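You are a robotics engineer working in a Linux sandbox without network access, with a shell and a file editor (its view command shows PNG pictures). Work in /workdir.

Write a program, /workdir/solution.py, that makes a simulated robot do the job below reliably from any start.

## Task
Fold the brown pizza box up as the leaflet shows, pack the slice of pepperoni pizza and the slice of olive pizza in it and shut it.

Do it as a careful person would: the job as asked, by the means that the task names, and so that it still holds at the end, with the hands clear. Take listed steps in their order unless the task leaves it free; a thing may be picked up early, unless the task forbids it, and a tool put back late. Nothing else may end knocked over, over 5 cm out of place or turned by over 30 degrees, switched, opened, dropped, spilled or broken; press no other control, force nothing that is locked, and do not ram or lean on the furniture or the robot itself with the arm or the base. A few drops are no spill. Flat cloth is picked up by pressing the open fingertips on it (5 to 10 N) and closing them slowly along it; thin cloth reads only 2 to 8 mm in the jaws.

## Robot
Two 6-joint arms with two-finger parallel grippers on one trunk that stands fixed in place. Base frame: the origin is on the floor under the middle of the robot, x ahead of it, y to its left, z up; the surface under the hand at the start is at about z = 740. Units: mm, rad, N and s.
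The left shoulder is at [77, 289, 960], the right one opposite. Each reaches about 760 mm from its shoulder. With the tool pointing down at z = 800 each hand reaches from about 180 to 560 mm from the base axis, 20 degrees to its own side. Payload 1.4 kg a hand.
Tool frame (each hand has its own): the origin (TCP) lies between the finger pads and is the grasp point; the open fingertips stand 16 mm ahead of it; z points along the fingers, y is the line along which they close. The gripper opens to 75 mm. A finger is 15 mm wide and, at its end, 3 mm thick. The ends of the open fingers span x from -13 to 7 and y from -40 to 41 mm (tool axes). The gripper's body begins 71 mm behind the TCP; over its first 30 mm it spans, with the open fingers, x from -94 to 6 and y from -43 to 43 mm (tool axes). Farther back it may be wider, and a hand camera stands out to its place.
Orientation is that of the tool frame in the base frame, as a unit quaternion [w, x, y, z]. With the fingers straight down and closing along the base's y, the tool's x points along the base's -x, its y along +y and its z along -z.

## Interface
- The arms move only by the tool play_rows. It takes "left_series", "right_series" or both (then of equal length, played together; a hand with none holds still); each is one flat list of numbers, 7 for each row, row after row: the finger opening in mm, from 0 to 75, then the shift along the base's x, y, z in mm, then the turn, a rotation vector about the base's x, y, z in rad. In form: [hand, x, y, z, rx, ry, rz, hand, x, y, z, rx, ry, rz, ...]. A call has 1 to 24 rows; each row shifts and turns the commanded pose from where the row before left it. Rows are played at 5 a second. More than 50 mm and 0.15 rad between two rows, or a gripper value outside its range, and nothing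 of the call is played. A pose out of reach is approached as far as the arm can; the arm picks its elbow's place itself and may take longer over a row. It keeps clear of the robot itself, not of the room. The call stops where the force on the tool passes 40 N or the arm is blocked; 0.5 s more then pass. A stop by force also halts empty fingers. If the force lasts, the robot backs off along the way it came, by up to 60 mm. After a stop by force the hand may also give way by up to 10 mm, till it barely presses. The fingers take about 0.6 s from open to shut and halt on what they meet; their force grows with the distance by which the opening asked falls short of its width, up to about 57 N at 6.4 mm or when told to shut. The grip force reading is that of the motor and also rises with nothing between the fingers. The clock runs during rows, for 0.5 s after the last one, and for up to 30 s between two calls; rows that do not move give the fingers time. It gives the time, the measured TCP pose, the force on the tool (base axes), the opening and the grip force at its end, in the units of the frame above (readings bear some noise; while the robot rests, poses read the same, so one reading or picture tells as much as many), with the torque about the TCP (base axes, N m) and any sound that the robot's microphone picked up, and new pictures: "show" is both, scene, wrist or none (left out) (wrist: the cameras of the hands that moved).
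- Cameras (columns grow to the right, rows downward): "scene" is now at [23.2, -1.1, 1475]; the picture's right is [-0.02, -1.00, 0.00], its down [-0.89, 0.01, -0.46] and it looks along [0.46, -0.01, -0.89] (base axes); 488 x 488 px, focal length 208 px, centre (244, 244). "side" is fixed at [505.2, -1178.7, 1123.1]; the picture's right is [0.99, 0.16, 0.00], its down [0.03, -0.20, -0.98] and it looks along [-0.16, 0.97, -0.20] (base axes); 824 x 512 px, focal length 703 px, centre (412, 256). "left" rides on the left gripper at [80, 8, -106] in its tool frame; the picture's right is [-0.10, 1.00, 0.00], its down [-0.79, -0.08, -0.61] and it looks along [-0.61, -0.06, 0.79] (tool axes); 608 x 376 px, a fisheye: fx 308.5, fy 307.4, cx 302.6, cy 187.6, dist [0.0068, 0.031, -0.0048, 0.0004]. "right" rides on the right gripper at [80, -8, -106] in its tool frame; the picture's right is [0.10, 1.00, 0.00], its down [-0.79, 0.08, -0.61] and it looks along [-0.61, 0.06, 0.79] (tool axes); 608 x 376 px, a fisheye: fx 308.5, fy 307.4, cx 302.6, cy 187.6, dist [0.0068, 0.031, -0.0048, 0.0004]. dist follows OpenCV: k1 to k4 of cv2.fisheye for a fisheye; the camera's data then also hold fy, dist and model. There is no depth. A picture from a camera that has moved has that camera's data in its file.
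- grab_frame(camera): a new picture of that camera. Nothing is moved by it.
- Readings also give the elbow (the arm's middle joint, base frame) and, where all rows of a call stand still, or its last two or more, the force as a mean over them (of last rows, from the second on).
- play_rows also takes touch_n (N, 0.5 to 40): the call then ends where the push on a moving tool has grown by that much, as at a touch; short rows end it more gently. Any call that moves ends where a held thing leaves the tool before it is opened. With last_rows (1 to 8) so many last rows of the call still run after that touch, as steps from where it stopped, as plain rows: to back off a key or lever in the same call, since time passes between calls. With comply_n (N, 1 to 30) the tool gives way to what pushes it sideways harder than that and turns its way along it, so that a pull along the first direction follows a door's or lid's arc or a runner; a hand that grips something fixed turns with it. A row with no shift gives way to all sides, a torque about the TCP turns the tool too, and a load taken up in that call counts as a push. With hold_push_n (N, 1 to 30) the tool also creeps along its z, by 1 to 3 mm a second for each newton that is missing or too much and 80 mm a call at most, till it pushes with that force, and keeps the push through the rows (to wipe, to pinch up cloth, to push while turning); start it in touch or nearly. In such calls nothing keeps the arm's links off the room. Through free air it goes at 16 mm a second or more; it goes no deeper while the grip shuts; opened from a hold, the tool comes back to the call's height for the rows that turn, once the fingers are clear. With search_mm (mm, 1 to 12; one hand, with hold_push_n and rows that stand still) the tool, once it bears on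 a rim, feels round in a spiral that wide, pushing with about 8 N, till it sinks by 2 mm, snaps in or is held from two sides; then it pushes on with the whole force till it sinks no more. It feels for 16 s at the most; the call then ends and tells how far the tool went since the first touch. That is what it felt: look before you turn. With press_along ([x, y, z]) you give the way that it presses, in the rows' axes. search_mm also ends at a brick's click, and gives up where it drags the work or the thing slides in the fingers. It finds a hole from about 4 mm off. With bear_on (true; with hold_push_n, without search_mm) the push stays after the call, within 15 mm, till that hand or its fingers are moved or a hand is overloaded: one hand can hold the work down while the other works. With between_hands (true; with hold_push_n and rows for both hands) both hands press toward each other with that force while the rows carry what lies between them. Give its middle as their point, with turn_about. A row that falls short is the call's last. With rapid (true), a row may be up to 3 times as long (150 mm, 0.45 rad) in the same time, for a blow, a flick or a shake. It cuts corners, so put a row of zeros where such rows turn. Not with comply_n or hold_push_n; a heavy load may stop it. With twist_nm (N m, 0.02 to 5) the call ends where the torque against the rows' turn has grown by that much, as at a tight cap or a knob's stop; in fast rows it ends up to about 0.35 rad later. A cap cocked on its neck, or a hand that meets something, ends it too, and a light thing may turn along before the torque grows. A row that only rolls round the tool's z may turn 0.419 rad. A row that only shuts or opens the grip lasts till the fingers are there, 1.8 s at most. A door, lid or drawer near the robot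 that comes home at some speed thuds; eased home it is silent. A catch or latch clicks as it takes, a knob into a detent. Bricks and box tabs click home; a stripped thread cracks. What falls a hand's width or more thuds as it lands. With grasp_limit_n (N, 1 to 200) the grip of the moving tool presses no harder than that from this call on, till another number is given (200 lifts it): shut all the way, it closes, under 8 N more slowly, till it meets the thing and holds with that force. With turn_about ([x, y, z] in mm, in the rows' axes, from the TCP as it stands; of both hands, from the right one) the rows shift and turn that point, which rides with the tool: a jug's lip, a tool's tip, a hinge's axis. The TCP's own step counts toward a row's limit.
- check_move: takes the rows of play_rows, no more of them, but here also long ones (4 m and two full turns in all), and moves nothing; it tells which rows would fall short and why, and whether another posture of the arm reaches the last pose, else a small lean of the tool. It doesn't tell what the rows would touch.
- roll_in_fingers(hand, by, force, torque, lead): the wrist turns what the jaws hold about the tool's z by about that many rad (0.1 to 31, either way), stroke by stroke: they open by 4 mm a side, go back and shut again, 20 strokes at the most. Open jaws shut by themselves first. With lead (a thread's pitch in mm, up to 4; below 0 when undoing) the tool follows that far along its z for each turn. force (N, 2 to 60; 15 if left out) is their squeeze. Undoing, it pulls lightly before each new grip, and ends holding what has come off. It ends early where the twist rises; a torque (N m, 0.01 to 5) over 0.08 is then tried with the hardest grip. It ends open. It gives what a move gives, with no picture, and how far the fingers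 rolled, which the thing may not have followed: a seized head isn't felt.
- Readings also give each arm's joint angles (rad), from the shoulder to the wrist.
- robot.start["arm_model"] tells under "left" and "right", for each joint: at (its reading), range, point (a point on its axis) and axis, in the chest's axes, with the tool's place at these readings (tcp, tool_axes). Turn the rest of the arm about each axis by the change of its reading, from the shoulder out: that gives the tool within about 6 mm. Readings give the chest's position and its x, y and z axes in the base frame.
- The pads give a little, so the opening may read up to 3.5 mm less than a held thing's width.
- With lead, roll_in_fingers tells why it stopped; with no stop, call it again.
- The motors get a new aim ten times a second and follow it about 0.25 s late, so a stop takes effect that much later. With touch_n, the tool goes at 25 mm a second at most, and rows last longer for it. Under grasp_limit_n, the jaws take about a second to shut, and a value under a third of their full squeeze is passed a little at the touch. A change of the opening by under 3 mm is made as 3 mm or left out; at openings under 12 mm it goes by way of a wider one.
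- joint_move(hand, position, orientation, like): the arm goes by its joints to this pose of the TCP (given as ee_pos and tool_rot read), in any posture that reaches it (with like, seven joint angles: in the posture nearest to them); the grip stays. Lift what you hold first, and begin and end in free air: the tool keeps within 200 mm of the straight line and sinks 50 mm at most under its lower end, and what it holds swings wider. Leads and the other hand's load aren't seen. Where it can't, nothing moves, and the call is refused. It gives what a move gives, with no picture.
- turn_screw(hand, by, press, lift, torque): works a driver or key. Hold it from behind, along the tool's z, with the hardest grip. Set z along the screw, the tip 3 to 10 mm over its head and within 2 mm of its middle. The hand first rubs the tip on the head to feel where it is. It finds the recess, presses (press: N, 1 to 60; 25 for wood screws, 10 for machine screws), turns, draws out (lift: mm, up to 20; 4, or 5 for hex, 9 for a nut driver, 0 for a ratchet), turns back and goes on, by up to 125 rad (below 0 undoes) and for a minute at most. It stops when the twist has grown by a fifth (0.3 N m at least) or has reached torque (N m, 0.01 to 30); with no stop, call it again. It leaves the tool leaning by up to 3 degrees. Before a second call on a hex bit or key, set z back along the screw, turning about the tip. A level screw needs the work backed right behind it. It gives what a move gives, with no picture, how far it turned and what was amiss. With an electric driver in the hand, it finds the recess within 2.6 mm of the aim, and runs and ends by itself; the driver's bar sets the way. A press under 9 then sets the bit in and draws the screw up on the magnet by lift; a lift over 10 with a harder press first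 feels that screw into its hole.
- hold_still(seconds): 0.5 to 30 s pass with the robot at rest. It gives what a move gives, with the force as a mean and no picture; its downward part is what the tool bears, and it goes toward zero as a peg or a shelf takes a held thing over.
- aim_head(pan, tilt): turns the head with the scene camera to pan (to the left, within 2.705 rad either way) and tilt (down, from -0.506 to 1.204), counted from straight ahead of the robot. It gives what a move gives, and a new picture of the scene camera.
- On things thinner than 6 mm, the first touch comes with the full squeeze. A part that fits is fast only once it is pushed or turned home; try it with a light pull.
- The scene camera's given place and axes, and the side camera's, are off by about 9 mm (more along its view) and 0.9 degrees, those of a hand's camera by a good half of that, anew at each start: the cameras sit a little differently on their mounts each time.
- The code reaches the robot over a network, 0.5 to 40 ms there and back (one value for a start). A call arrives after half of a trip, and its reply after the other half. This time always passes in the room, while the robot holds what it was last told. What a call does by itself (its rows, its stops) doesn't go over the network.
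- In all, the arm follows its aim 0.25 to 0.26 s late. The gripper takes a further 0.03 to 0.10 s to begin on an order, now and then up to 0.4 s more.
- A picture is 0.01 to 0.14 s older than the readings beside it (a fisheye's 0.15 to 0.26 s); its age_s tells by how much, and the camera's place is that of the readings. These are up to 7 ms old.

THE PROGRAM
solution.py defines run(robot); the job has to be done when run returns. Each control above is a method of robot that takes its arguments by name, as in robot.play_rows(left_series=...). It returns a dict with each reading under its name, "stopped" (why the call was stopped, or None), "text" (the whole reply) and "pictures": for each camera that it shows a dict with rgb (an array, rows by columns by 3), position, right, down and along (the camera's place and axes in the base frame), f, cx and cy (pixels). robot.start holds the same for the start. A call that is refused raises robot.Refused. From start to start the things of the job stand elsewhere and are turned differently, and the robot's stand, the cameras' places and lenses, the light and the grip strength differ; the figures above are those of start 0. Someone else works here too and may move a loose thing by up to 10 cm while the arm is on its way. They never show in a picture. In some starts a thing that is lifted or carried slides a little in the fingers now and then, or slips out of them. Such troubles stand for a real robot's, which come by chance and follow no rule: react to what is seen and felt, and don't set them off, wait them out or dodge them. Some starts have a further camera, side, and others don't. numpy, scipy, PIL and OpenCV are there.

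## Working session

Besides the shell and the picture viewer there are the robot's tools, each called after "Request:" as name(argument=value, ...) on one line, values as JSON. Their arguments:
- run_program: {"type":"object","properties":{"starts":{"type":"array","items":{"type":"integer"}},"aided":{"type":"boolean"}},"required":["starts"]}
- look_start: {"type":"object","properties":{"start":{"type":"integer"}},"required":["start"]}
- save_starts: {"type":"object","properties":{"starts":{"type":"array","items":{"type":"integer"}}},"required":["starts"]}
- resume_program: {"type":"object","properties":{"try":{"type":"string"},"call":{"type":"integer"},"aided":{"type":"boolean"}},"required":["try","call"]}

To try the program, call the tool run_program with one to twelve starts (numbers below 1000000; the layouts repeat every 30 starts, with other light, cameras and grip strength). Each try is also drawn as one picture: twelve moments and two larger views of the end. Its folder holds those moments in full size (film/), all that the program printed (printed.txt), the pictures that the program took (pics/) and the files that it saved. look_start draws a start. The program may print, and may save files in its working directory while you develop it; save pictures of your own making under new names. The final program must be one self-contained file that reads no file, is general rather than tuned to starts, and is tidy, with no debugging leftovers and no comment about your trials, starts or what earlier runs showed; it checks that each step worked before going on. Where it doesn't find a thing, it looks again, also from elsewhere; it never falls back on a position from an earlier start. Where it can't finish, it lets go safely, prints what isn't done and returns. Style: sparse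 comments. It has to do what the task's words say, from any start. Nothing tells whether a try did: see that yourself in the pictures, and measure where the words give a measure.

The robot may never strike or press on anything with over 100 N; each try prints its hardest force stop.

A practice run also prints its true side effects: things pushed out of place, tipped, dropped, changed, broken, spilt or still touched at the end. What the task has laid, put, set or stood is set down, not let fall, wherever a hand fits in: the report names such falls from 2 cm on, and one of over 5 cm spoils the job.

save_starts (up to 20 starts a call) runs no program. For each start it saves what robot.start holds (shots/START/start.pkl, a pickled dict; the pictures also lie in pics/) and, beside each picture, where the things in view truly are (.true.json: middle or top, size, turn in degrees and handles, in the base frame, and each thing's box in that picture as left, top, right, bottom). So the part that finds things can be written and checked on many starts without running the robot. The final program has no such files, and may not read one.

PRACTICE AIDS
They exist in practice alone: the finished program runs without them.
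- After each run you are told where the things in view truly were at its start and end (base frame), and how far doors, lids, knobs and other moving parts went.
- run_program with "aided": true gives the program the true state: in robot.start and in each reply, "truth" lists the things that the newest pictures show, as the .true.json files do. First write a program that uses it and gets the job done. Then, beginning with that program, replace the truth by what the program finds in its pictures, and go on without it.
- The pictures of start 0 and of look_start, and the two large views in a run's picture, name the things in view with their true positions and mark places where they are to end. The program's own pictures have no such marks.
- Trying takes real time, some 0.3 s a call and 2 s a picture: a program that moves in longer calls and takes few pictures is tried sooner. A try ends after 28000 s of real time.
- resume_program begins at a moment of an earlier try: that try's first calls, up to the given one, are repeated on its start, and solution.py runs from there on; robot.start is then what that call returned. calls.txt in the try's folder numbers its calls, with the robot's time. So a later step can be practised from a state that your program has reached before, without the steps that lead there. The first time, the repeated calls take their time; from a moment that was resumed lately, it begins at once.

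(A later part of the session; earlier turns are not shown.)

```bash
cd /workdir && cat src/e_moves.py
```

```text
class Pose:
    """Fingertips, tool axes and opening in some frame, and the force and torque to press with."""

    def __init__(self, p, r, opening=0.0, force=(0, 0, 0), torque=(0, 0, 0)):
        self.p, self.r, self.opening, self.push = p, r, opening, vec(*force, *torque)

    def off(self, shift, opening=None):
        return Pose(self.p + shift, self.r, self.opening if opening is None else opening)

    def at(self, place):
        r = turn(Z, place[2])
        return Pose(vec(*place[:2], TABLE + CARD / 2) + r @ self.p, r @ self.r, self.opening,
                    r @ self.push[:3], r @ self.push[3:])


def upward(angle, sign=1):
    return vec(0, sign * np.cos(rad(angle)), np.sin(rad(angle)))


def along_folds(sign, lengths, angles):
    """A point outside on the front (-1) or back (1) row of panels, and the way it folds."""
    sums = np.cumsum(angles)
    normal = upward(sums[-1] + 90, sign)
    point = sum(length * upward(angle, sign) for length, angle in zip(lengths, sums))
    return sign * 91.5 * Y + point - normal * CARD / 2, normal


def on_inner(front, top, inner, reach):
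    return along_folds(-1, (48.2, 6.8, reach), (front, top, inner))


def on_lid(back, lid, reach):
    return along_folds(1, (48.2, reach), (back, lid))


def on_flap(lid, flap, reach):
    return along_folds(1, (48.2, 173.1, reach), (90, lid, flap))


class Creaser:
    """One finger pins the card beside a crease while the other raises the panel beyond it."""

    def __init__(self, hinge, along, flip, pitch):
        _, point, self.out, _ = PANELS[hinge]
        self.axis, self.pitch = cross(self.out, Z), pitch
        self.point = point + along * self.axis + (6 * abs(np.sin(rad(pitch))) - CARD / 2) * Z
        self.heading = deg(np.arctan2(self.axis[1], self.axis[0])) + flip
        self.cost = abs(pitch) + abs(along) / 20

    @classmethod
    def ways(cls, hinge):
        return [cls(hinge, *way) for way in grid((-30, 0, 30), (0, 180), (-10, 0, 10, 20))]

    def pose(self, lean, width, back, height=CARD, opening=None, press=0, roll=0, pull=0, share=1):
        r = attitude(self.heading, self.out * lean, self.pitch)
        half = r[:, 1] * np.sign(r[:, 1] @ self.out) * (width / 2 + 1.25)
        return Pose(self.point - back * self.out + height * Z + half, r,
                    width if opening is None else opening, -press * Z - pull * self.out,
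                    cross(half * share, press * Z) + roll * self.axis)

    def views(self):
        """From straight above, a low fold looks like none; it shows better from beyond its edge."""
        return [Viewer(self.pose(0, 75, back, 75), back / 8) for back in (-20, 0, 22, 60)]

    def keys(self):
        return [self.pose(5.5, 75, 22, 75), self.pose(5.5, 75, 22, press=18, share=0),
                self.pose(-33, 62, 20, press=23, roll=270, pull=3),
                self.pose(-33, 50, 46, press=23, roll=250, pull=3),
                self.pose(-25, 28, 46, press=23, roll=-60, pull=3)]


class Sweeper:
    """The shut fingertips swing an ear in; only their very end touches it, low down."""

    EDGES = unit(grid((0, -0.88), (-0.25, 0.25), [-1]))

    def __init__(self, hinge, side_frame, reach, heading, twist, lean):
        self.hinge, self.frame, self.reach = hinge, side_frame, reach
        self.heading, self.twist, self.lean = heading, twist, lean
        self.path = [self.pose(angle) for angle in np.linspace(-12, EAR_FOLD, 5)]
        tilts = [deg(np.arccos(-pose.r[2, 2])) for pose in self.path]
        self.cost = np.mean(tilts) / 3 + abs(twist) / 60

    @classmethod
    def ways(cls, hinge, folds):
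        """An ear that is bent already resists less, so the soft wrist swings wider."""
        frame = panel_frames(None, folds)[PANELS[hinge][0]]
        reach = 41 if folds[HINGES.index(hinge)] < 0.2 else 36
        return [cls(hinge, frame, reach, *way, lean)
                for way in grid(range(0, 360, 30), range(-90, 91, 45))
                for lean in ((0, 0), (0, 16), (0, -16), (0, -32), (-18, 0))]

    def pose(self, angle, force=1.4):
        _, point, out, _ = PANELS[self.hinge]
        (p, r), axis = self.frame, cross(out, Z)
        ear = r @ turn(axis, rad(angle))
        tool = attitude(self.heading + self.twist * angle / EAR_FOLD, self.lean)
        ahead = unit(r @ turn(axis, rad(max(angle, 15)))[:, 2] * vec(1, 1, 0))
        for _ in range(2):
            edge = max(self.EDGES @ tool.T, key=ahead.dot)
            over = np.arcsin(edge @ ahead) + rad(np.interp(angle, [45, 120], [3, -8]))
            tool = turn(unit(cross(ahead, edge)), max(0, over)) @ tool
        behind = CARD / 2 + np.abs(ear[:, 2] @ tool) @ vec(6, 2.5, 0)
        reach = np.interp(angle, [15, 55], [46, self.reach])
        root = p + r @ vec(99.5 * self.hinge[1], point[1], 0)
        tip = root + reach * ear @ out - behind * ear[:, 2]
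        return Pose(tip, tool, force=force * ear[:, 2])

    def hover(self, angle):
        return self.pose(angle).off(vec(16 * self.hinge[1], 0, 70))

    def keys(self):
        return [self.hover(-12), *self.path]


class Presser:
    """The shut fingertips press on one spot."""

    LEANS = [(0, 0)] + [size * turn(Z, rad(angle))[:2, 0] for size in (18, 36)
                        for angle in range(0, 360, 45)]

    def __init__(self, spot, heading, lean, cost):
        self.spot, self.r, self.cost = spot, attitude(heading, lean), cost + norm(lean) / 12

    @classmethod
    def ways(cls, spots, best):
        return [cls(vec(*spot, 2), heading, lean, norm(spot - best[:2]) / 60)
                for spot in spots for heading in range(0, 360, 60) for lean in cls.LEANS]

    def clears_walls(self):
        fingers = (FINGER[:, None] * grid([1], (1, -1), (0.7, 1))).reshape(-1, 3)
        hull = self.spot + fingers @ self.r.T
        return np.abs(hull[hull[:, 2] < 56, :2]).max() < 76

    def pose(self, height=0, force=0):
        return Pose(self.spot + height * Z, self.r, force=-force * Z)

    def keys(self):
        return [self.pose(0, 20)]


class Pincher:
    """Grips a side wall, or the doubled front wall, from above."""

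    def __init__(self, wall, along, flip, lean):
        self.wall, self.along, self.flip, self.lean = wall, along, flip, lean
        self.cost = abs(lean) / 10

    @classmethod
    def ways(cls, walls):
        return [cls(wall, *way) for wall in walls
                for way in grid((-35, 0, 35), (0, 180), (-30, -15, 0, 15, 30))]

    def pose(self, height, opening=0.0, force=(0, 0, 0), wall=None, aside=0):
        wall = wall or self.wall
        _, point, out, _ = PANELS[wall]
        axis = np.abs(cross(out, Z))
        p = point + axis * self.along + out * (aside - 3.4 * (wall == "front")) + height * Z
        return Pose(p, attitude(90 * axis[1] + self.flip, axis * self.lean), opening, force)

    def keys(self):
        return [self.pose(72, 45), self.pose(14)]


class SideHolder(Pincher):
    """Holds first one side wall, then the other, upright while the front wall is rolled."""

    @classmethod
    def ways(cls):
        ways = [cls(("side", -1), *way)
                for way in grid((22, 30, 38, 45, 55), (0, 180), (5, 15, 25, 33, 40))]
        for way in ways:
            way.cost = abs(way.lean - 15) / 10 + abs(way.along - 40) / 20
        return [way for way in ways if way.along + way.lean < (72 if way.flip else 40)]

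    def keys(self):
        press, far = (0, -3, -20), ("side", 1)
        return [self.pose(28), *[self.pose(4, 0, press)] * 3, self.pose(72, 45),
                self.pose(72, 45, wall=far), *[self.pose(4, 0, press, far)] * 3]


class Hoister(Pincher):
    """Lifts the lid by a wing, so near to its crease that only the back wall's crease gives."""

    @classmethod
    def ways(cls, wings):
        ways = []
        choices = product(wings, (-40, -20), (0, 20), (58, 66, 74), (25, 40))
        for wing, along, lean, top, last in choices:
            ways.append(cls(wing, along, 180, lean))
            ways[-1].top, ways[-1].last, ways[-1].cost = top, last, along / 12 - top / 4
        return ways

    def raised(self, angle, force=0):
        spin, crease = turn(X, rad(angle)), PANELS["back"][1]
        r = attitude(270, (0, np.interp(angle, [0, self.top], [self.lean, self.last]) - angle))
        return Pose(crease + spin @ (self.pose(22).p - crease) + 8 * r[:, 2],
                    r, force=force * spin[:, 2])

    def keys(self):
        return [self.pose(72, 45), *(self.raised(share * self.top, 3) for share in (0, 0.5, 1, 1))]


class Crosswise:
    """A hand whose jaws open along the box, so that its pads lie along the cross creases."""

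    OFFSETS, PITCHES, USUAL = (-40, -20, 0, 20), (0, 10, 20, 30), (0, 0)

    def __init__(self, offset, flip, pitch):
        self.offset, self.flip, self.pitch = offset, flip, -pitch if flip else pitch
        self.cost = abs(offset - self.USUAL[0]) / 15 + abs(pitch - self.USUAL[1]) / 5 + flip / 60

    @classmethod
    def ways(cls):
        return [cls(*way) for way in grid(cls.OFFSETS, (0, 180), cls.PITCHES)]

    def pose(self, point, lean, width=0.0, finger=0, force=(0, 0, 0)):
        """The front (-1) or the back (1) fingertip at a point."""
        half = finger * width / 2 * upward(-lean)
        p = point + self.offset * X - half + 6 * abs(np.sin(rad(self.pitch))) * upward(90 - lean)
        return Pose(p, attitude(self.flip, (0, lean), self.pitch), width,
                    force, cross(half, Z * force[2]))


class Roller(Crosswise):
    """Raises the front wall and rolls the inner wall over the ears."""

    OFFSETS, PITCHES, USUAL = (-42, -22, 0, 20), (5, 15, 22, 29, 36), (-22, 15)

    @property
    def tab(self):
        return 2.7 * (abs(self.offset) > 30)

    def under(self, y, z, force=(0, 0, 0)):
        return self.pose(vec(0, y - self.tab, z), -36, force=force)

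    def raising(self, angle):
        edge, normal = on_inner(angle, 8, 7, 44.5 + self.tab)
        return self.pose(edge - 12.5 * upward(max(angle + 15, 63), -1) - 2.5 * Y,
                         np.interp(angle, [10, 60], [-36, -30]),
                         force=2.3 * normal + np.interp(angle, [10, 50], [2, 0]) * Y)

    def rolling(self, top, inner, reach, lean, force, width=None, front=90.5):
        point, normal = on_inner(front, top, inner, reach)
        jaws = upward(-lean)
        point = point - 2.5 * jaws * (normal @ jaws > 0) - 1.5 * upward(90 - lean)
        width = width or max((point[1] + 92.9) / jaws[1], 8.4)
        return self.pose(point, lean, width, 1, normal * force if np.isscalar(force) else force)

    def bent(self, inner=16, out=0):
        """Drawn outward, the ridge creases further although the ears hold the inner wall up."""
        pose = self.rolling(46, inner, 32, -38, (0, -out, -7))
        pose.p += out * vec(0, -18, -9)
        return pose

    def rolled(self, angle):
        top = min(angle - 13, 97)
        return self.rolling(top, angle - top, np.interp(angle, [60, 100], [32, 39]),
                            np.interp(angle, [60, 100, 160], [-38, -30, 3]),
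                            vec(0, 6, -4) + np.interp(angle, [100, 160], [0, 1]) * vec(0, -3, 2))

    def squeezing(self, lean, opening, press=1):
        return self.pose(vec(0, -92.9 + max(opening, 9) / 2, 14), lean,
                         opening, force=(0, 1, -press))

    def keys(self):
        return [self.under(-208, 6), self.raising(50), self.raising(90), *[self.bent()] * 3,
                self.rolled(110), self.rolled(160), self.rolled(160).off(60 * Z, 35)]


class Latcher:
    """The shut fingertips lie across the ridge of the front wall and press on it."""

    def __init__(self, along, heading, lean):
        self.along, self.r = along, attitude(heading, (-lean, 0))
        self.cost = abs(along) / 15 + abs(heading % 180 - 90) / 15 + lean / 5

    @classmethod
    def ways(cls):
        return [cls(*way) for way in grid((-30, 0, 30), (50, 90, 130, 230, 270, 310), (0, 12, 24))]

    def ridge(self, height, force=0):
        return Pose(vec(self.along, -86.5, 51.5 + height), self.r, force=-force * Z)

    def keys(self):
        return [self.ridge(30), self.ridge(0, 22)]


class Lowerer(Crosswise):
    """The shut fingers lift the end of the lid, bring it over, and then back the box up."""

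    OFFSETS, PITCHES = (-40, -20, 0, 20, 40), (-15, 0, 10, 20, 30)

    def raising(self, back, lid=6):
        edge, normal = on_lid(back, lid, 173)
        depth = np.interp(back, [30, 70], [14, 30])
        return self.pose(edge - depth * upward(max(back + lid, 62)) + 2.5 * Y,
                         np.interp(back, [30, 90], [35, 24]), force=1.2 * normal)

    def lowering(self, lid):
        point, normal = on_lid(90, lid, np.interp(lid, [6, 40], [143, 105]))
        return self.pose(point + 2.5 * Y, np.interp(lid, [6, 40], [24, 35]), force=2 * normal)

    def closing(self, start):
        return [*map(self.raising, np.linspace(start, 90, 18)),
                *map(self.lowering, range(12, 61, 4))]

    def closing_again(self):
        """A creased lid is pushed near its crease first, or its wings catch on the ears."""
        path = []
        for back, reach in (*np.linspace((10, 12), (90, 12), 16),
                            *np.linspace((90, 12), (90, 105), 14)):
            point, normal = on_lid(back, 62, reach)
            path.append(self.pose(point + np.interp(back, [10, 35], [35, 2.5]) * Y, 35,
                                  force=normal * 5.5 * max(back - 45, 0) / (reach + 24)))
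        return path

    def backing(self, force=0):
        return self.pose(vec(0, 95.5, 41), 35, force=-force * Y)

    def keys(self):
        return [self.raising(8).off(60 * upward(55)), self.raising(90), self.lowering(30),
                *[self.lowering(60)] * 2, *[self.backing(4)] * 3]


class Tucker(Crosswise):
    """Holds the front wall's ridge, tucks the flap in behind it and presses the lid down."""

    USUAL = 0, 5

    def holding(self):
        return self.pose(vec(0, -88, 49.6), -50, 9, 1, (0, 3.5, -18))

    def tucking(self, lid, flap, force):
        point, normal = on_flap(lid, flap, 24)
        pose = self.pose(point, -30, 34, -1)
        return Pose(pose.p, pose.r, 34, force * normal)

    def pressing(self, height, force=0, width=66):
        """The back finger stays on the lid, and the front one passes outside the wall."""
        return self.pose(vec(0, -42, 49.6 + height), -9, width, 1, -force * Z)

    def keys(self):
        return [*[self.holding()] * 4, self.tucking(57, 55, 0).off(vec(0, 0, 30)),
                self.tucking(64, 80, 2.5), self.tucking(79, 101, 4), self.pressing(0, 6)]


class Server:
    """Takes a slice by its cut sides, next to its centre of weight, and lays it in the box."""

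    def __init__(self, flip, pitch, lean, berth=None, cost=0):
        self.grip, self.berth = (flip, pitch, lean), berth
        self.r = attitude(flip - 90, (lean, 0), pitch)
        low = 3 + 5 * abs(np.sin(rad(pitch))) + 18 * abs(np.sin(rad(lean)))
        self.p = vec(0, 5 + pitch / 6 if flip else 11 - pitch / 6, low - CARD / 2)
        self.cost = cost or pitch ** 2 / 100 + lean ** 2 / 14 + flip / 120

    @classmethod
    def ways(cls):
        return [cls(*way) for way in grid((0, 180), range(-16, 41, 8), range(-12, 13, 4))]

    def pose(self, floor, opening, place=(0, 0, 0)):
        """In the frame in which the slice has that place."""
        spin = turn(Z, place[2])
        return Pose(vec(*place[:2], floor) + spin @ self.p, spin @ self.r, opening)

    def hover(self, floor):
        return self.pose(floor + 12, 70).off(-55 * self.r[:, 2])

    def entering(self, height):
        """Nearer to the middle of the box, clear of its walls."""
        return self.pose(height, 0, self.berth * vec(0.6, 0.6, 1))

    def slip(self, by):
        self.p, self.r = (self.p - by * vec(1, 1, 0)) @ turn(Z, by[2]), turn(Z, -by[2]) @ self.r

    def keys(self):
        if self.berth is None:
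            return [self.hover(BOARD[2]), self.pose(BOARD[2], 70), self.pose(85, 70)]
        return [self.pose(CARD, 56, self.berth), self.pose(85, 56, self.berth), self.entering(80)]


class Raker:
    """The parted fingertips draw a far slice nearer, along -x."""

    def __init__(self, start, end, lean, cost):
        self.start, self.end, self.r, self.cost = start, end, attitude(0, lean), cost

    @classmethod
    def ways(cls, edge, pull):
        return [cls(edge + gap, edge + 7 - pull, size * turn(Z, rad(angle))[:2, 0], size / 4 - gap)
                for gap, size, angle in grid((22, 26, 30), range(9, 52, 3), range(150, 211, 15))]

    def pose(self, x, height=0):
        return Pose(vec(x, 0, BOARD[2] + 2 + np.abs(self.r[2, :2]) @ vec(6, 12) + height),
                    self.r, 24)

    def keys(self):
        return [self.pose(x, height) for x in (self.start, self.end) for height in (0, 52)]


class Dragger:
    """The open fingertips press on the flat blank and slide it."""

    def __init__(self, spot, heading, pitch):
        self.spot, self.r, self.cost = spot, attitude(heading, pitch=pitch), pitch / 8

    @classmethod
    def ways(cls):
        return [cls(vec(*spot, 0), *way) for spot in grid((-35, 0, 35), (-35, 35))
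                for way in grid(range(0, 360, 45), (0, 15, 30))]

    def pose(self, height, force=(0, 0, 0)):
        return Pose(self.spot + height * Z, self.r, 75, force)

    def keys(self):
        return [self.pose(72), self.pose(2, -8 * Z)]


class Viewer:
    """The hand's camera looks down at a spot."""

    def __init__(self, pose, cost):
        self.pose, self.cost = pose, cost

    @classmethod
    def ways(cls, spot, distances):
        tools = [(attitude(heading, lean), norm(lean) / 8)
                 for heading in range(0, 360, 30) for lean in Presser.LEANS]
        return [cls(Pose(spot + r @ vec(0.42 * far - 28, 0, -far), r, 75), cost + far / 40)
                for r, cost in tools for far in distances if r[2] @ vec(0.4, 0, -0.92) > 0.7]

    def keys(self):
        return [self.pose]
```

```bash
cd /workdir && cat src/d_rig.py src/f_plan.py src/z_run.py
```

```text
def attitude(heading, lean=(0, 0), pitch=0):
    """The tool pointing down; the wrist goes over by lean, and back from its heading by pitch."""
    over = rot_exp(rad(vec(-lean[1], lean[0], 0)))
    return over @ turn(Z, rad(heading)) @ DOWN @ turn(Y, -rad(pitch))


def block(p, r, low, high):
    low, high = vec(*low), vec(*high)
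    return p + r @ (low + high) / 2, r, (high - low) / 2


def gap(balls, radii, blocks):
    """The least distance between each stack of balls and some blocks."""
    least = np.full(balls.shape[:-2], 1e3)
    for centre, r, half in blocks:
        d = np.abs((balls - centre) @ r) - half
        far = norm(np.maximum(d, 0), axis=-1) + np.minimum(d.max(-1), 0) - radii
        least = np.minimum(least, far.min(-1))
    return least


def gap_between(a, b):
    square = dot(a, a)[..., None] + dot(b, b)[..., None, :] - 2 * a @ b.swapaxes(-1, -2)
    return (np.sqrt(np.abs(square)) - Chain.RADII[:, None] - Chain.RADII).min((-1, -2))


def card_blocks(frames):
    return [block(p, r, PANELS[name][3].min(0) - 1.4 * Z, PANELS[name][3].max(0) + 1.4 * Z)
            for name, (p, r) in frames.items()]


TRUNK = [block(np.zeros(3), np.eye(3), (-165, -435, 793), (165, 435, 860)),
         block(np.zeros(3), np.eye(3), (-100, -350, 860), (105, 350, 1500))]
TOP = block(np.zeros(3), np.eye(3), (0, -1e3, 0), (1e3, 1e3, TABLE))
SOFT = 4
PARKED = vec(-0.7, 0.05, 1.75, 1.34, 1.57, -0.7)
FINGER = np.vstack([grid((8, -8), (-2, 5), [2]), grid((8, -52), (-2, 24), [-48]),
                    grid((8, -94), (-2, 36), [-68])])


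class Rig:
    """Both arms and the cameras."""

    def __init__(self, robot):
        self.robot = robot
        self.left, self.right = Arm(robot.start, "left"), Arm(robot.start, "right")
        self.arms = {"left": self.left, "right": self.right}
        self.box = Tracker(self.arms)
        self.things, self.edge, self.clicks = [], (np.zeros(3), -X), 0
        self.random = np.random.default_rng(1)

    def other(self, arm):
        return self.right if arm is self.left else self.left

    def room(self, arm, q):
        """How much more than the usual distance the arm keeps from everything."""
        other, true = self.other(arm), arm.balls(q)
        told = arm.chain.balls(q, arm.opening)
        return np.min([
            gap(told[..., :-6, :], Chain.RADII[:-6], TRUNK) - 22,
            gap_between(told, other.chain.balls(other.last_aim(), other.opening)) - 35,
            gap_between(true, other.balls(other.q_plan)) - 25,
            gap(true, Chain.RADII, [TOP, *self.things, *card_blocks(self.box.frames())]) - 30],
            axis=0)

    def route(self, arm, goal):
        """Plan a clear way to some joint angles."""
        start, share = arm.q_plan, np.linspace(0, 1, 16)[:, None]
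        ends = np.minimum(self.room(arm, np.array([start, goal])) - 3, 0)
        allowed = np.r_[ends[0] * (1 - share[:, 0]), ends[1] * share[:, 0]]
        for spread in (0.1, 0.25, 0.5, 0.8):
            stray = self.random.normal(0, spread, (120, 6)) * self.random.random((120, 1)) ** 0.5
            stray[0] = 0
            via = np.clip((start + goal) / 2 + stray, arm.chain.low + 0.25, arm.chain.high - 0.25)
            ways = np.concatenate([start + (via - start)[:, None] * share,
                                   via[:, None] + (goal - via)[:, None] * share], 1)
            clear = (self.room(arm, ways) >= allowed).all(1)
            if clear.any():
                best = via[np.where(clear, norm(stray, axis=1), np.inf).argmin()]
                for a, b in ((start, best), (best, goal)):
                    count = int(np.abs(b - a).max() / 0.1) + 1
                    for t in np.arange(1, count + 1) / count:
                        arm.add(a + (b - a) * t)
                return
        raise Failed(f"there is no clear way for the {arm.side} arm")

    def play(self, **options):
        while any(arm.rows for arm in self.arms.values()):
            moving = {arm: list(arm.rows) for arm in self.arms.values() if arm.rows}
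            count = min(24, max(len(rows) for rows in moving.values()))
            series = {arm.side + "_series": arm.series(count) for arm in moving}
            try:
                reply = self.read(self.robot.play_rows(**series, **options))
            except self.robot.Refused as refusal:
                reply = {"stopped": str(refusal)}
            short = "".join(f"{key} {reply[key]}" for key in reply if "out of reach" in key)
            why = reply["stopped"] or short
            if why:
                row = self.row_to_resume(why)
                for arm in self.arms.values():
                    rest = moving.get(arm, [])[row - 1:] or [(arm.q_told, arm.opening)]
                    self.take_up(arm)
                    arm.resume(rest)
                if not row:
                    for arm in self.arms.values():
                        arm.forget_plan()
                    raise Failed(why)

    def row_to_resume(self, why):
        """The row from which a call can go on, or 0; a hand too near the robot steps aside."""
        loose = re.search(r"row (\d+).*held thing left", why)
        if loose and not (self.left.load or self.right.load):
            return int(loose[1])
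        near = re.search(
            r"(left|right) hand out of reach.*?row (\d+): the arm would meet the (\w+)", why)
        if near and norm(self.arms[near[1]].aside) < 15:
            arm = self.arms[near[1]]
            arm.aside = arm.aside + 6 * (arm.sign * Y if near[3] == "other" else X)
            return int(near[2])
        return 0

    def take_up(self, arm):
        """After a stop, tell the arm the pose that it has, so that its aim is known again."""
        arm.q_told = np.clip(arm.q, arm.chain.low + 0.03, arm.chain.high - 0.03)
        p, r = arm.told = arm.chain.pose(arm.q_told)
        with suppress(self.robot.Refused):
            self.read(self.robot.joint_move(
                hand=arm.side, position=(p - TIP * r[:, 2]).tolist(),
                like=np.insert(arm.q, 2, 0).tolist(),
                orientation=np.roll(Rotation.from_matrix(r).as_quat(), 1).tolist()))

    def read(self, reply):
        for arm in self.arms.values():
            arm.read(reply)
        self.clicks += str(reply.get("heard")).count("click")
        return reply

    def settle(self, arm, within=1.5):
        self.play()
        for _ in range(3):
            if norm(arm.lag()) < within:
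                break
            arm.trim()
            arm.wait(1)
            self.play()

    def insist(self, *arms):
        """Push a little harder where the card holds the fingers back."""
        self.play()
        for _ in range(2):
            if max(norm(arm.lag()) for arm in arms) < 3:
                break
            for arm in arms:
                force = np.clip(arm.push[:3] + arm.lag() * vec(0.17, 0.17, 0.35), -7, 7)
                arm.line(push=np.r_[force, arm.push[3:]])
                arm.wait(1)
            self.play()

    def clench(self, arm, force=200):
        """Shut the fingers till they meet something or each other."""
        for _ in range(8):
            before = arm.width
            arm.grip(0, 4)
            self.play(grasp_limit_n=force)
            if arm.width < 3.5 or abs(arm.width - before) < 1:
                break

    def move(self, arm, pose, place=None, **pace):
        pose = pose.at(self.box.place if place is None else place)
        arm.line(pose.p, pose.r, pose.opening, pose.push, **pace)

    def travel(self, arm, goal, **options):
        self.route(arm, goal)
        self.play(**options)
        if arm.aside.any():
            arm.aside = np.zeros(3)
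            arm.wait(1)
            self.play()

    def visit(self, arm, pose, place=None):
        pose = pose.at(self.box.place if place is None else place)
        goal, room = arm.solve(pose.p, pose.r)
        if room < -0.25:
            raise Failed(f"a pose is out of the {arm.side} arm's reach")
        arm.push, arm.opening = np.zeros(6), pose.opening
        self.play()
        self.travel(arm, goal, grasp_limit_n=SOFT if arm.load else 200)

    def park(self, arm):
        if np.abs(arm.q_plan - PARKED).max() > 0.02:
            arm.push = np.zeros(6)
            self.travel(arm, PARKED)

    def picture(self, camera):
        """A new picture, in which the robot's own parts are marked."""
        view = self.box.aim(View(self.robot.grab_frame(camera=camera)["pictures"][camera], camera))
        around = unit(grid(*[(-1, 0, 1)] * 3))
        if camera == "scene":
            centre, _, half = TRUNK[0]
            view.paint(view.free, centre + np.sign(around) * (half + vec(8, 8, -20)) - 20 * Z, 0)
        for arm in self.arms.values():
            p, r = arm.pose()
            for side in (1, -1):
                view.paint(view.free, p + (FINGER + arm.width / 2 * Y) * vec(1, side, 1) @ r.T, 0)
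            view.paint(view.free, p + grid((8, -45, -96), (-68, 0, 68), (-68, -90)) @ r.T, 0)
            if arm.side != camera:
                balls = arm.balls(arm.q)[:, None] + around * (Chain.RADII[:, None, None] + 4)
                upper = arm.chain.frames(arm.q)[2][1:3, None] + 48 * around
                hand = balls[8:13], balls[12:15], balls[[12, 15, 16, 17]]
                for part in (*hand, balls[17:23], upper):
                    view.paint(view.free, part.reshape(-1, 3), 0)
        return view
def worth(margin):
    """How good it is to have so many millimetres to spare."""
    return np.where(margin > -5, -np.maximum(20 - margin, 0) ** 2 / 16, -np.inf)


def stacked(ways):
    """The key poses of several ways as arrays: ways by keys."""
    keys = [way.keys() for way in ways]
    return [np.array([[getattr(pose, name) for pose in row] for row in keys], float)
            for name in ("p", "r", "opening", "push")]


def spun(places):
    return Rotation.from_rotvec(places[:, 2:] * Z).as_matrix()


class Planner:
    """Chooses which hand does what, in which way, and where the box has to lie for it."""

    def __init__(self, rig):
        self.rig, self.caution = rig, 0

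    def margins(self, arm, keys, places, cards=()):
        """The room that each way leaves at each place, and its planned and told joint angles."""
        p, r, opening, push = keys
        spin = spun(places)[:, None, None]
        origin = np.c_[places[:, :2], np.full(len(places), TABLE + CARD / 2)][:, None, None]
        p = origin + (spin @ p[..., None])[..., 0]
        q, room = arm.solve(p, spin @ r)
        edge, outward = self.rig.edge
        on_table = np.where(push[..., 2] < -3, (edge - p) @ outward - opening / 2, 1e3)
        margin, told = np.minimum(room * 150, on_table).min(-1), q.copy()
        at, way = np.nonzero(margin > -5)
        if len(at):
            chain, radii, spin, tips = arm.chain, Chain.RADII, spin[at, 0], 0 if cards else 4
            push = push[way].reshape(len(at), -1, 2, 3) @ spin.swapaxes(-1, -2)
            push = push.reshape(len(at), -1, 6)
            aims = told[at, way] = q[at, way] + chain.torques(q[at, way], push) / STIFFNESS
            true, aimed = arm.balls(q[at, way], opening[way]), chain.balls(aims, opening[way])
            margin[at, way] = np.minimum(margin[at, way], np.min([
                (np.minimum(aims - chain.low, chain.high - aims).min(-1) - 0.04) * 150,
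                gap(aimed[..., :-6, :], radii[:-6], TRUNK) - 10 - self.caution / 2,
                (gap(true[..., tips:, :], radii[tips:], self.rig.things) - 3) * 1.5,
                gap(true[..., 4:, :], radii[4:], [TOP]) * 3,
                gap((true[..., 4:, :] - origin[at]) @ spin, radii[4:], cards) * 3], (0, 2)))
        return margin, q, told

    def footing(self, places):
        """How far the box keeps from other things and from the table's edge at each place."""
        frames = list(panel_frames(None, self.rig.box.folds).values())
        points = np.array([frames[i][0] + frames[i][1] @ spot
                           for i, spot in zip(SAMPLES[0][::3], SAMPLES[1][::3])])
        edge, outward = self.rig.edge
        room = [gap(placed(places, points), 0, self.rig.things) - 11,
                (edge - placed(places, np.zeros((1, 3)))[..., 0, :]) @ outward - 90]
        if (points[:, 2] > 20).any():
            room.append(placed(places, points[points[:, 2] > 20])[..., 0].min(-1) - 180)
        return np.min(room, 0)

    def pair(self, arms, keys, costs, found):
        """The best two ways that keep clear of each other: their worth and numbers."""
        picks, true, told = [], [], []
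        for arm, key, cost, (margin, q, aims) in zip(arms, keys, costs, found):
            order = np.argsort(cost - worth(margin))[:(margin > -5).sum()]
            pick = np.r_[order[:12], order[12::len(order) // 24 + 1]]
            picks.append(pick)
            true.append(arm.balls(q[pick], key[2][pick]))
            told.append(arm.chain.balls(aims[pick], key[2][pick]))
        apart = np.minimum(gap_between(told[0][:, None], told[1]) - 12 - self.caution,
                           gap_between(true[0][:, None], true[1]) - 4).min(-1)
        margin = np.minimum(apart, np.minimum.outer(found[0][0][picks[0]], found[1][0][picks[1]]))
        value = worth(margin) - np.add.outer(costs[0][picks[0]], costs[1][picks[1]])
        i, j = np.unravel_index(value.argmax(), value.shape)
        return value[i, j], (picks[0][i], picks[1][j])

    def choose(self, roles, walls=None, enough=-7, teams=None, moving=None):
        """The worth, arms and ways of a step, and the carry (or None) that has to come first."""
        rig, here = self.rig, self.rig.box.place
        teams = teams or [(rig.left, rig.right)[:len(roles)], (rig.right, rig.left)[:len(roles)]]
        keys = [stacked(ways) for ways in roles]
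        costs = [np.array([way.cost for way in ways]) for ways in roles]
        costs = [cost - cost.min() + rig.random.random(len(cost)) * self.caution / 3
                 for cost in costs]
        frames = panel_frames(None, rig.box.folds)
        resting = [name for name in frames if moving not in carried_by(name)]
        cards = card_blocks({name: frames[name] for name in resting})
        best, hopeful = (-np.inf, None, None, None), []

        def consider(places, tolls):
            nonlocal best
            for arms in teams:
                found, bound = [], -tolls
                for arm, key, cost in zip(arms, keys, costs):
                    if bound.max() > best[0]:
                        found.append(self.margins(arm, key, places, cards))
                        bound = np.minimum(bound, (worth(found[-1][0]) - cost).max(1) - tolls)
                for i in np.argsort(-bound)[:10]:
                    if bound[i] <= best[0]:
                        break
                    hopeful.append(places[i])
                    if len(roles) == 1:
                        value, picks = bound[i], [(worth(found[0][0][i]) - costs[0]).argmax()]
                    else:
                        value, picks = self.pair(arms, keys, costs,
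                                                 [[v[i] for v in f] for f in found])
                        value -= tolls[i]
                    if value > best[0]:
                        carry = self.carry(places[i], walls) if tolls[i] else None
                        if carry or not tolls[i]:
                            best = value, arms, [ways[k] for ways, k in zip(roles, picks)], carry

        def search(places, spread):
            spread = vec(*spread, 0.09 * bool(walls))
            places = places + rig.random.uniform(-1, 1, places.shape) * spread
            places = places[self.footing(places) > 0]
            tolls = 5 + norm((places - here) * vec(1, 1, 150), axis=1) / 40
            for part in np.array_split(np.argsort(tolls), len(places) // 60 + 1):
                if len(part) and enough / 2 - tolls[part[0]] > best[0]:
                    consider(places[part], tolls[part])

        consider(here[None], np.zeros(1))
        if best[0] < enough and walls is not None:
            middle = here[2] * (abs(here[2]) > 1)
            turns = rad(np.arange(-60, 61, 10)) + middle if walls else [here[2]]
            search(grid(np.arange(280, 560, 20), np.arange(-200, 420, 25), turns), (10, 12))
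            if best[0] < 2 * enough - 8 and hopeful:
                search(np.resize(hopeful, (400, 3)), (15, 20))
        return best

    def rate(self, arm, ways, place):
        """The worth of each way at one place, and its joint angles."""
        margin, q, _ = self.margins(arm, stacked(ways), place[None])
        return worth(margin[0]) - [way.cost for way in ways], q[0]

    def carry(self, goal, walls):
        """An arm, a grip on a wall and a row of places that slide the box to a goal."""
        here, share = self.rig.box.place, np.linspace(0, 1, 9)[:, None]
        bows = np.r_[np.zeros((1, 3)), self.rig.random.normal(0, 1, (30, 3)) * vec(40, 40, 0.15)]
        bows = bows[np.argsort(norm(bows * vec(1, 1, 150), axis=1))]
        paths = here + (goal - here) * share + bows[:, None] * np.sin(np.pi * share)
        room = self.footing(paths)
        ways = Pincher.ways(walls) if walls else Dragger.ways()
        keys, cost = stacked(ways), np.array([way.cost for way in ways])
        for path in paths[(room >= min(room[0, 0], 0) - 2).all(1)][:2]:
            marks = np.array([worth(self.margins(arm, keys, path[::2])[0].min(0)) - cost
                              for arm in self.rig.arms.values()])
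            side, way = np.unravel_index(marks.argmax(), marks.shape)
            if marks.max() > -25:
                return list(self.rig.arms.values())[side], ways[way], path
        return None
def run(robot):
    job = Job(robot)
    steps = list(job.steps())
    while steps and job.achieve(*steps[0][1:]):
        del steps[0]
    job.finish()
    if steps:
        print("Not done:", "; ".join(dict.fromkeys(step[0] for step in steps)))
    else:
        print("The box is folded, packed and shut.")
```

```bash
cd /workdir && cat src/b_arm.py && cat exp/w1.py && cat dev/ws.py && cat dev/mk.sh dev/lg.sh dev/sum.sh && sed -n 325,345p src/g_job.py
```

```text
LINK_MASS = vec(1.47, 0.98, 0.47, 0.40, 0.75)
STIFFNESS = vec(80, 80, 80, 10, 10, 10) * 1e3
JOINT_MARGIN = vec(0.1, 0.1, 0.1, 0.08, 0.1, 0.06)
HOME = vec(0.4, 0.7, 1.5, 0.9, 1.57, 0.0)


class Arm:
    """One arm: its error model, its planned rows, and the pose that it was last told."""

    # Joint offsets, joint gains, backlash, shift of the base, shift and turn of the camera.
    MEAN = np.r_[np.zeros(12), vec(-3, -1, 0, -1, 0, -1.5) / 1e3, np.zeros(9)]
    SPREAD = np.r_[vec(20, 25, 25, 45, 45, 50) / 1e3, np.full(6, 0.01), np.full(6, 0.0012),
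                   2, 2, 4, np.full(3, 6.0), np.full(3, 0.009)]

    def __init__(self, start, side):
        self.side, self.sign = side, 1 if side == "left" else -1
        self.chain = Chain(start, side)
        self.errors = self.MEAN.copy()
        self.read(start)
        self.told = self.chain.pose(self.q)
        self.q_told, self.q_plan = self.q.copy(), self.q.copy()
        self.drift, self.trail, self.rows = np.zeros(6), np.zeros((2, 6)), []
        self.opening, self.push, self.aside, self.load = 75.0, np.zeros(6), np.zeros(3), None
        view = View(start["pictures"][side], side)
        w, x, y, z = start[side + "_tool_rot"]
        r = Rotation.from_quat([x, y, z, w]).as_matrix()
        self.mount = r.T @ (view.p - start[side + "_ee_pos"]) - TIP * Z, r.T @ view.r

    def read(self, reply):
        self.q = np.array(reply[self.side + "_joint angles"])[JOINTS]
        self.width = reply[self.side + "_width"]

    def true_joints(self, q, errors):
        return q + errors[:6] + errors[6:12] * (q - HOME) + errors[12:18] * self.drift

    def pose(self, q=None, errors=None):
        errors = self.errors if errors is None else errors
        p, r = self.chain.pose(self.true_joints(self.q if q is None else q, errors))
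        return p + errors[18:21], r

    def lag(self):
        return self.pose(self.q_plan)[0] - self.pose()[0]

    def balls(self, q, opening=None):
        opening = self.opening if opening is None else opening
        return self.chain.balls(self.true_joints(q, self.errors), opening) + self.errors[18:21]

    def camera(self, q=None, errors=None):
        errors = self.errors if errors is None else errors
        p, r = self.pose(q, errors)
        return p + r @ (self.mount[0] + errors[21:24]), r @ rot_exp(errors[24:]) @ self.mount[1]

    def solve(self, p, r):
        """Joint readings for stacked true poses, and the room (rad) to the nearest limit."""
        e, chain = self.errors, self.chain
        q, spare = chain.solve(p - e[18:21], r)
        q = (q - self.true_joints(np.zeros(6), e)) / (1 + e[6:12])
        room = np.minimum(q - chain.low, chain.high - q) - JOINT_MARGIN
        return q, np.minimum(room.min(-1), (spare - 6) / 100)

    def dead_band(self, q):
        """How far each joint trails its aim through friction."""
        p, r, points, axes = self.chain.frames(q)
        centres = np.vstack([(points[1:4] + points[2:5]) / 2, points[5], p + r @ vec(-35, 0, -100)])
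        load = abs(LINK_MASS @ cross(centres - points[1], 9.81e-3 * Z) @ axes[1])
        return vec(5, 3 + 2.1 * load, 15, 13, 10, 9) / 1e3

    def lead(self, q):
        band = self.dead_band(q) + np.where(self.drift > 0, *self.trail)
        return self.drift * band + self.chain.torques(q, self.push) / STIFFNESS

    def last_aim(self):
        return self.rows[-1][0] if self.rows else self.q_told

    def add_aim(self, aim):
        aim = np.clip(aim, self.chain.low + 0.03, self.chain.high - 0.03)
        last = self.last_aim()
        (p0, r0), (p1, r1) = self.chain.pose(last), self.chain.pose(aim)
        count = int(max(norm(p1 - p0) / 45, norm(rot_log(r1 @ r0.T)) / 0.135)) + 1
        self.rows += [(last + (aim - last) * (i + 1) / count, self.opening) for i in range(count)]

    def add(self, q):
        self.drift = np.clip(self.drift + (q - self.q_plan) / 0.002, -1, 1)
        self.q_plan = q
        self.add_aim(q + self.lead(q))

    def line(self, p=None, r=None, opening=None, push=None, step=30.0, rows=1):
        """Plan a straight move of the fingertips; push is the force to press with at its end."""
        p0, r0 = self.pose(self.q_plan)
        p, r = p0 if p is None else p, r0 if r is None else r
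        spin = rot_log(r @ r0.T)
        pushes = self.push, self.push if push is None else np.r_[push, 0, 0, 0][:6]
        openings = self.opening, self.opening if opening is None else opening
        harder = norm(pushes[1][:3]) - norm(pushes[0][:3])
        count = int(np.ceil(max(rows, norm(p - p0) / step, norm(spin) / 0.11, harder / 3)))
        for t in np.arange(1, count + 1) / count:
            self.push = pushes[0] + (pushes[1] - pushes[0]) * t
            self.opening = openings[0] + (openings[1] - openings[0]) * t
            q, room = self.solve(p0 + (p - p0) * t, rot_exp(spin * t) @ r0)
            if room < -0.25:
                raise Failed(f"a pose is out of the {self.side} arm's reach")
            self.add(q)

    def shift(self, by, **options):
        self.line(self.pose(self.q_plan)[0] + by, **options)

    def withdraw(self, distance, opening=None):
        """Stop pressing, open, and draw the fingers back along themselves."""
        self.line(push=np.zeros(3), rows=2)
        if opening is not None:
            self.grip(opening)
        self.shift(-distance * self.pose(self.q_plan)[1][:, 2], step=15)

    def retreat(self):
        """Let go and draw back as far as the arm can, along the fingers and then upward."""
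        with suppress(Failed):
            self.withdraw(30, min(75, self.width + 25) if self.width > 1.5 else None)
        with suppress(Failed):
            self.shift(45 * Z, step=15)

    def grip(self, opening, rows=3):
        self.opening = opening
        self.wait(rows)

    def wait(self, rows):
        self.rows += [(self.last_aim(), self.opening)] * rows

    def trim(self):
        """Learn from what the joints still lack, and plan a row that takes it up."""
        error, band = self.q_plan - self.q, self.dead_band(self.q)
        self.trail += np.array([self.drift > 0.9, self.drift < -0.9]) * error * self.drift
        self.trail = np.clip(self.trail, -0.4 * band, 0.6 * band)
        self.drift = np.where(np.abs(error) > 0.003, np.sign(error), self.drift)
        self.add_aim(self.q_plan + self.lead(self.q_plan))

    def series(self, count):
        self.wait(max(0, count - len(self.rows)))
        values = []
        for self.q_told, opening in self.rows[:count]:
            p, r = self.chain.pose(self.q_told)
            p = p + self.aside
            shift = p - TIP * r[:, 2] - self.told[0] + TIP * self.told[1][:, 2]
            values += [np.clip(opening, 0, 75), *shift, *rot_log(r @ self.told[1].T)]
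            self.told = p, r
        del self.rows[:count]
        return [float(v) for v in values]

    def resume(self, rows):
        """Go on with these rows from where a stop has left the arm."""
        aim, opening = rows[0]
        self.rows = [(q, opening) for q in np.linspace(self.q_told, aim, 9)[1:]] + rows[1:]

    def forget_plan(self):
        self.rows, self.push, self.drift, self.aside = [], np.zeros(6), np.zeros(6), np.zeros(3)
        self.q_plan = self.q.copy()
def fine(job,arm,way,hinge,every=2):
    real=Dev.play
    def play(**k):
        if 'grasp_limit_n' not in k or k['grasp_limit_n']>100: return real(job,**k)
        o=''
        while arm.rows:
            rest=arm.rows[every:];del arm.rows[every:];real(job,**k);arm.rows=rest
            B=turn(Z,job.box.x[2]);p,r=arm.pose();p=(p-vec(*job.box.x[:2],740))@B;r=B.T@r;y=r[:,1]*np.sign(r[:,1]@way.out);h=y*(arm.width/2+1.25);L=job.robot.last
            if arm.width<68: print('F in %.1f/%.1f out %.1f/%.1f y%.1f lean %.1f yaw %.1f pitch %.1f w%.1f g%.1f Fz%.0f ang %.1f'%((p-h-way.point)@way.out,(p-h)[2],(p+h-way.point)@way.out,(p+h)[2],(p-way.point)@way.axis,deg(np.arcsin(y[2])),deg(y@way.axis),deg(r[2,0]),arm.width,L[arm.side+'_grip_force'],L[arm.side+'_force'][2],job.robot.live.get(hinge,-1)))
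    job.play=play
def exp(job):
    for hinge in WINGS:
        arm,way=job.prepare(Creaser.ways(hinge))
        job.visit(arm,way.pose(0,75,22,75));job.look(arm)
        fine(job,arm,way,hinge,3)
        job.stroke(arm,way,38,0,180)
        del job.play
import re,glob,sys
for pat in sys.argv[1:]:
  for f in sorted(glob.glob(f'/workdir/runs/{pat}*/log.txt')):
    step=None;A={};out=[];last=None;cur=''
    for l in open(f):
        if l.startswith('STEP'): step=int(l.split()[1]); cur+=' |' if step in(1,10,11,12) else ''
        ch=dict((k,int(v)) for k,v in re.findall(r'(\S+)=(-?\d+)',l.split('|')[-1])) if re.match(r'    \d',l) else {}
        if ' stroke:' in l and l[0]==' ':
            w,g=map(float,re.search(r' w(-?[\d.]+) g(-?[\d.]+)',l).groups())
            if last is not None: cur+=f' {last[0]:.0f}/{last[1]:.0f}>{max([v for k,v in ch.items() if k in last[2]] or [0])}';last=None;done=True
            elif w<73 and g>4 and not done:
                ks=[k for k in {1:['s+','s-'],10:['w+'],11:['w-'],12:['flap']}[step] if A.get(k,0)<4]
                done=True
                if ks and not any(4<=A.get(k,0)<60 for k in('s+','s-')): last=w,g,ks
        else: done=False
        A.update(ch)
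    print(f.split('/')[3].replace('_start',':'),cur[:150])
#!/bin/bash
# usage: mk.sh 'STRICT=1;RESCUE=1;LAST=99'
cd /workdir; { echo "import os;os.environ['OPENBLAS_NUM_THREADS']='1'"; for f in src/[a-y]_*.py dev/harness.py; do cat $f; echo; echo; done; echo "STRICT=1;RESCUE=1;LAST=99;FINE=0;FAILAT=[];DROP=[];$1"; } > solution.py; python3 -c "import solution"
#!/bin/bash
# lg.sh run-glob from to
awk -v a=$2 -v b=$3 '{n=$1; if($1=="!")n=$2; if($1 ~ /^[LG][0-9]/)n=substr($1,2); if(n+0>=a && n+0<=b) print}' /workdir/runs/$1/log.txt | sed 's/^ *//; s/\. / /g; s/\.\]/]/g; s/\[ /[/g' | cut -c1-${4:-170}
#!/bin/bash
for r in /workdir/runs/$1*; do echo "== $(basename $r) $(grep '^STEP' $r/log.txt | awk '{printf "%s:%s ", $2, $4}')"; grep '^!\|^END\|^FINAL' $r/log.txt | sed 's/<run_path>.//; s/(the readings are.*\[/[/; s/(the readings are.*//; s/; the commanded pose.*//; s/the force on the tool passed its limit/F/; s/stopped in row/row/; s/.achieve:[0-9]*., //' | grep -v "^! [0-9]* row.*held thing\|heard click" | cut -c1-${2:-130} | awk -v n=${3:-12} '{a[NR]=$0} END{for(i=1;i<=NR;i++) if(i<=n-2||i>NR-2) print a[i]}'; done
            Sweeper.ways(hinge, self.box.folds), Presser.ways(spots, root), enough=-16)
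        self.hold_down(holder, hold)
        self.visit(arm, way.hover(-12).off(15 * Z, 75))
        self.look(arm, side, hinge)
        way.frame, start = panel_frames(None, self.box.folds)[side], self.box.angle(hinge) - 12
        self.move(arm, way.hover(start))
        self.clench(arm)
        self.move(arm, way.pose(start).off(6 * hinge[1] * X), step=10)
        self.settle(arm, 2.5)
        for angle in np.linspace(start, EAR_FOLD, 18):
            self.move(arm, way.pose(angle, np.interp(angle - start, [10, 26], [0, 1.4])))
        arm.wait(2)
        self.play()
        for angle in np.linspace(EAR_FOLD - 20, 80, 4):
            self.move(arm, way.pose(angle, 0))
        self.play()
        for hand in (arm, holder):
            hand.withdraw(0)
            hand.shift(72 * Z, step=20)
        self.box.expect(hinge, 84, 10)
        self.box.expect(side, self.box.angle(side) - 4, 5)
```

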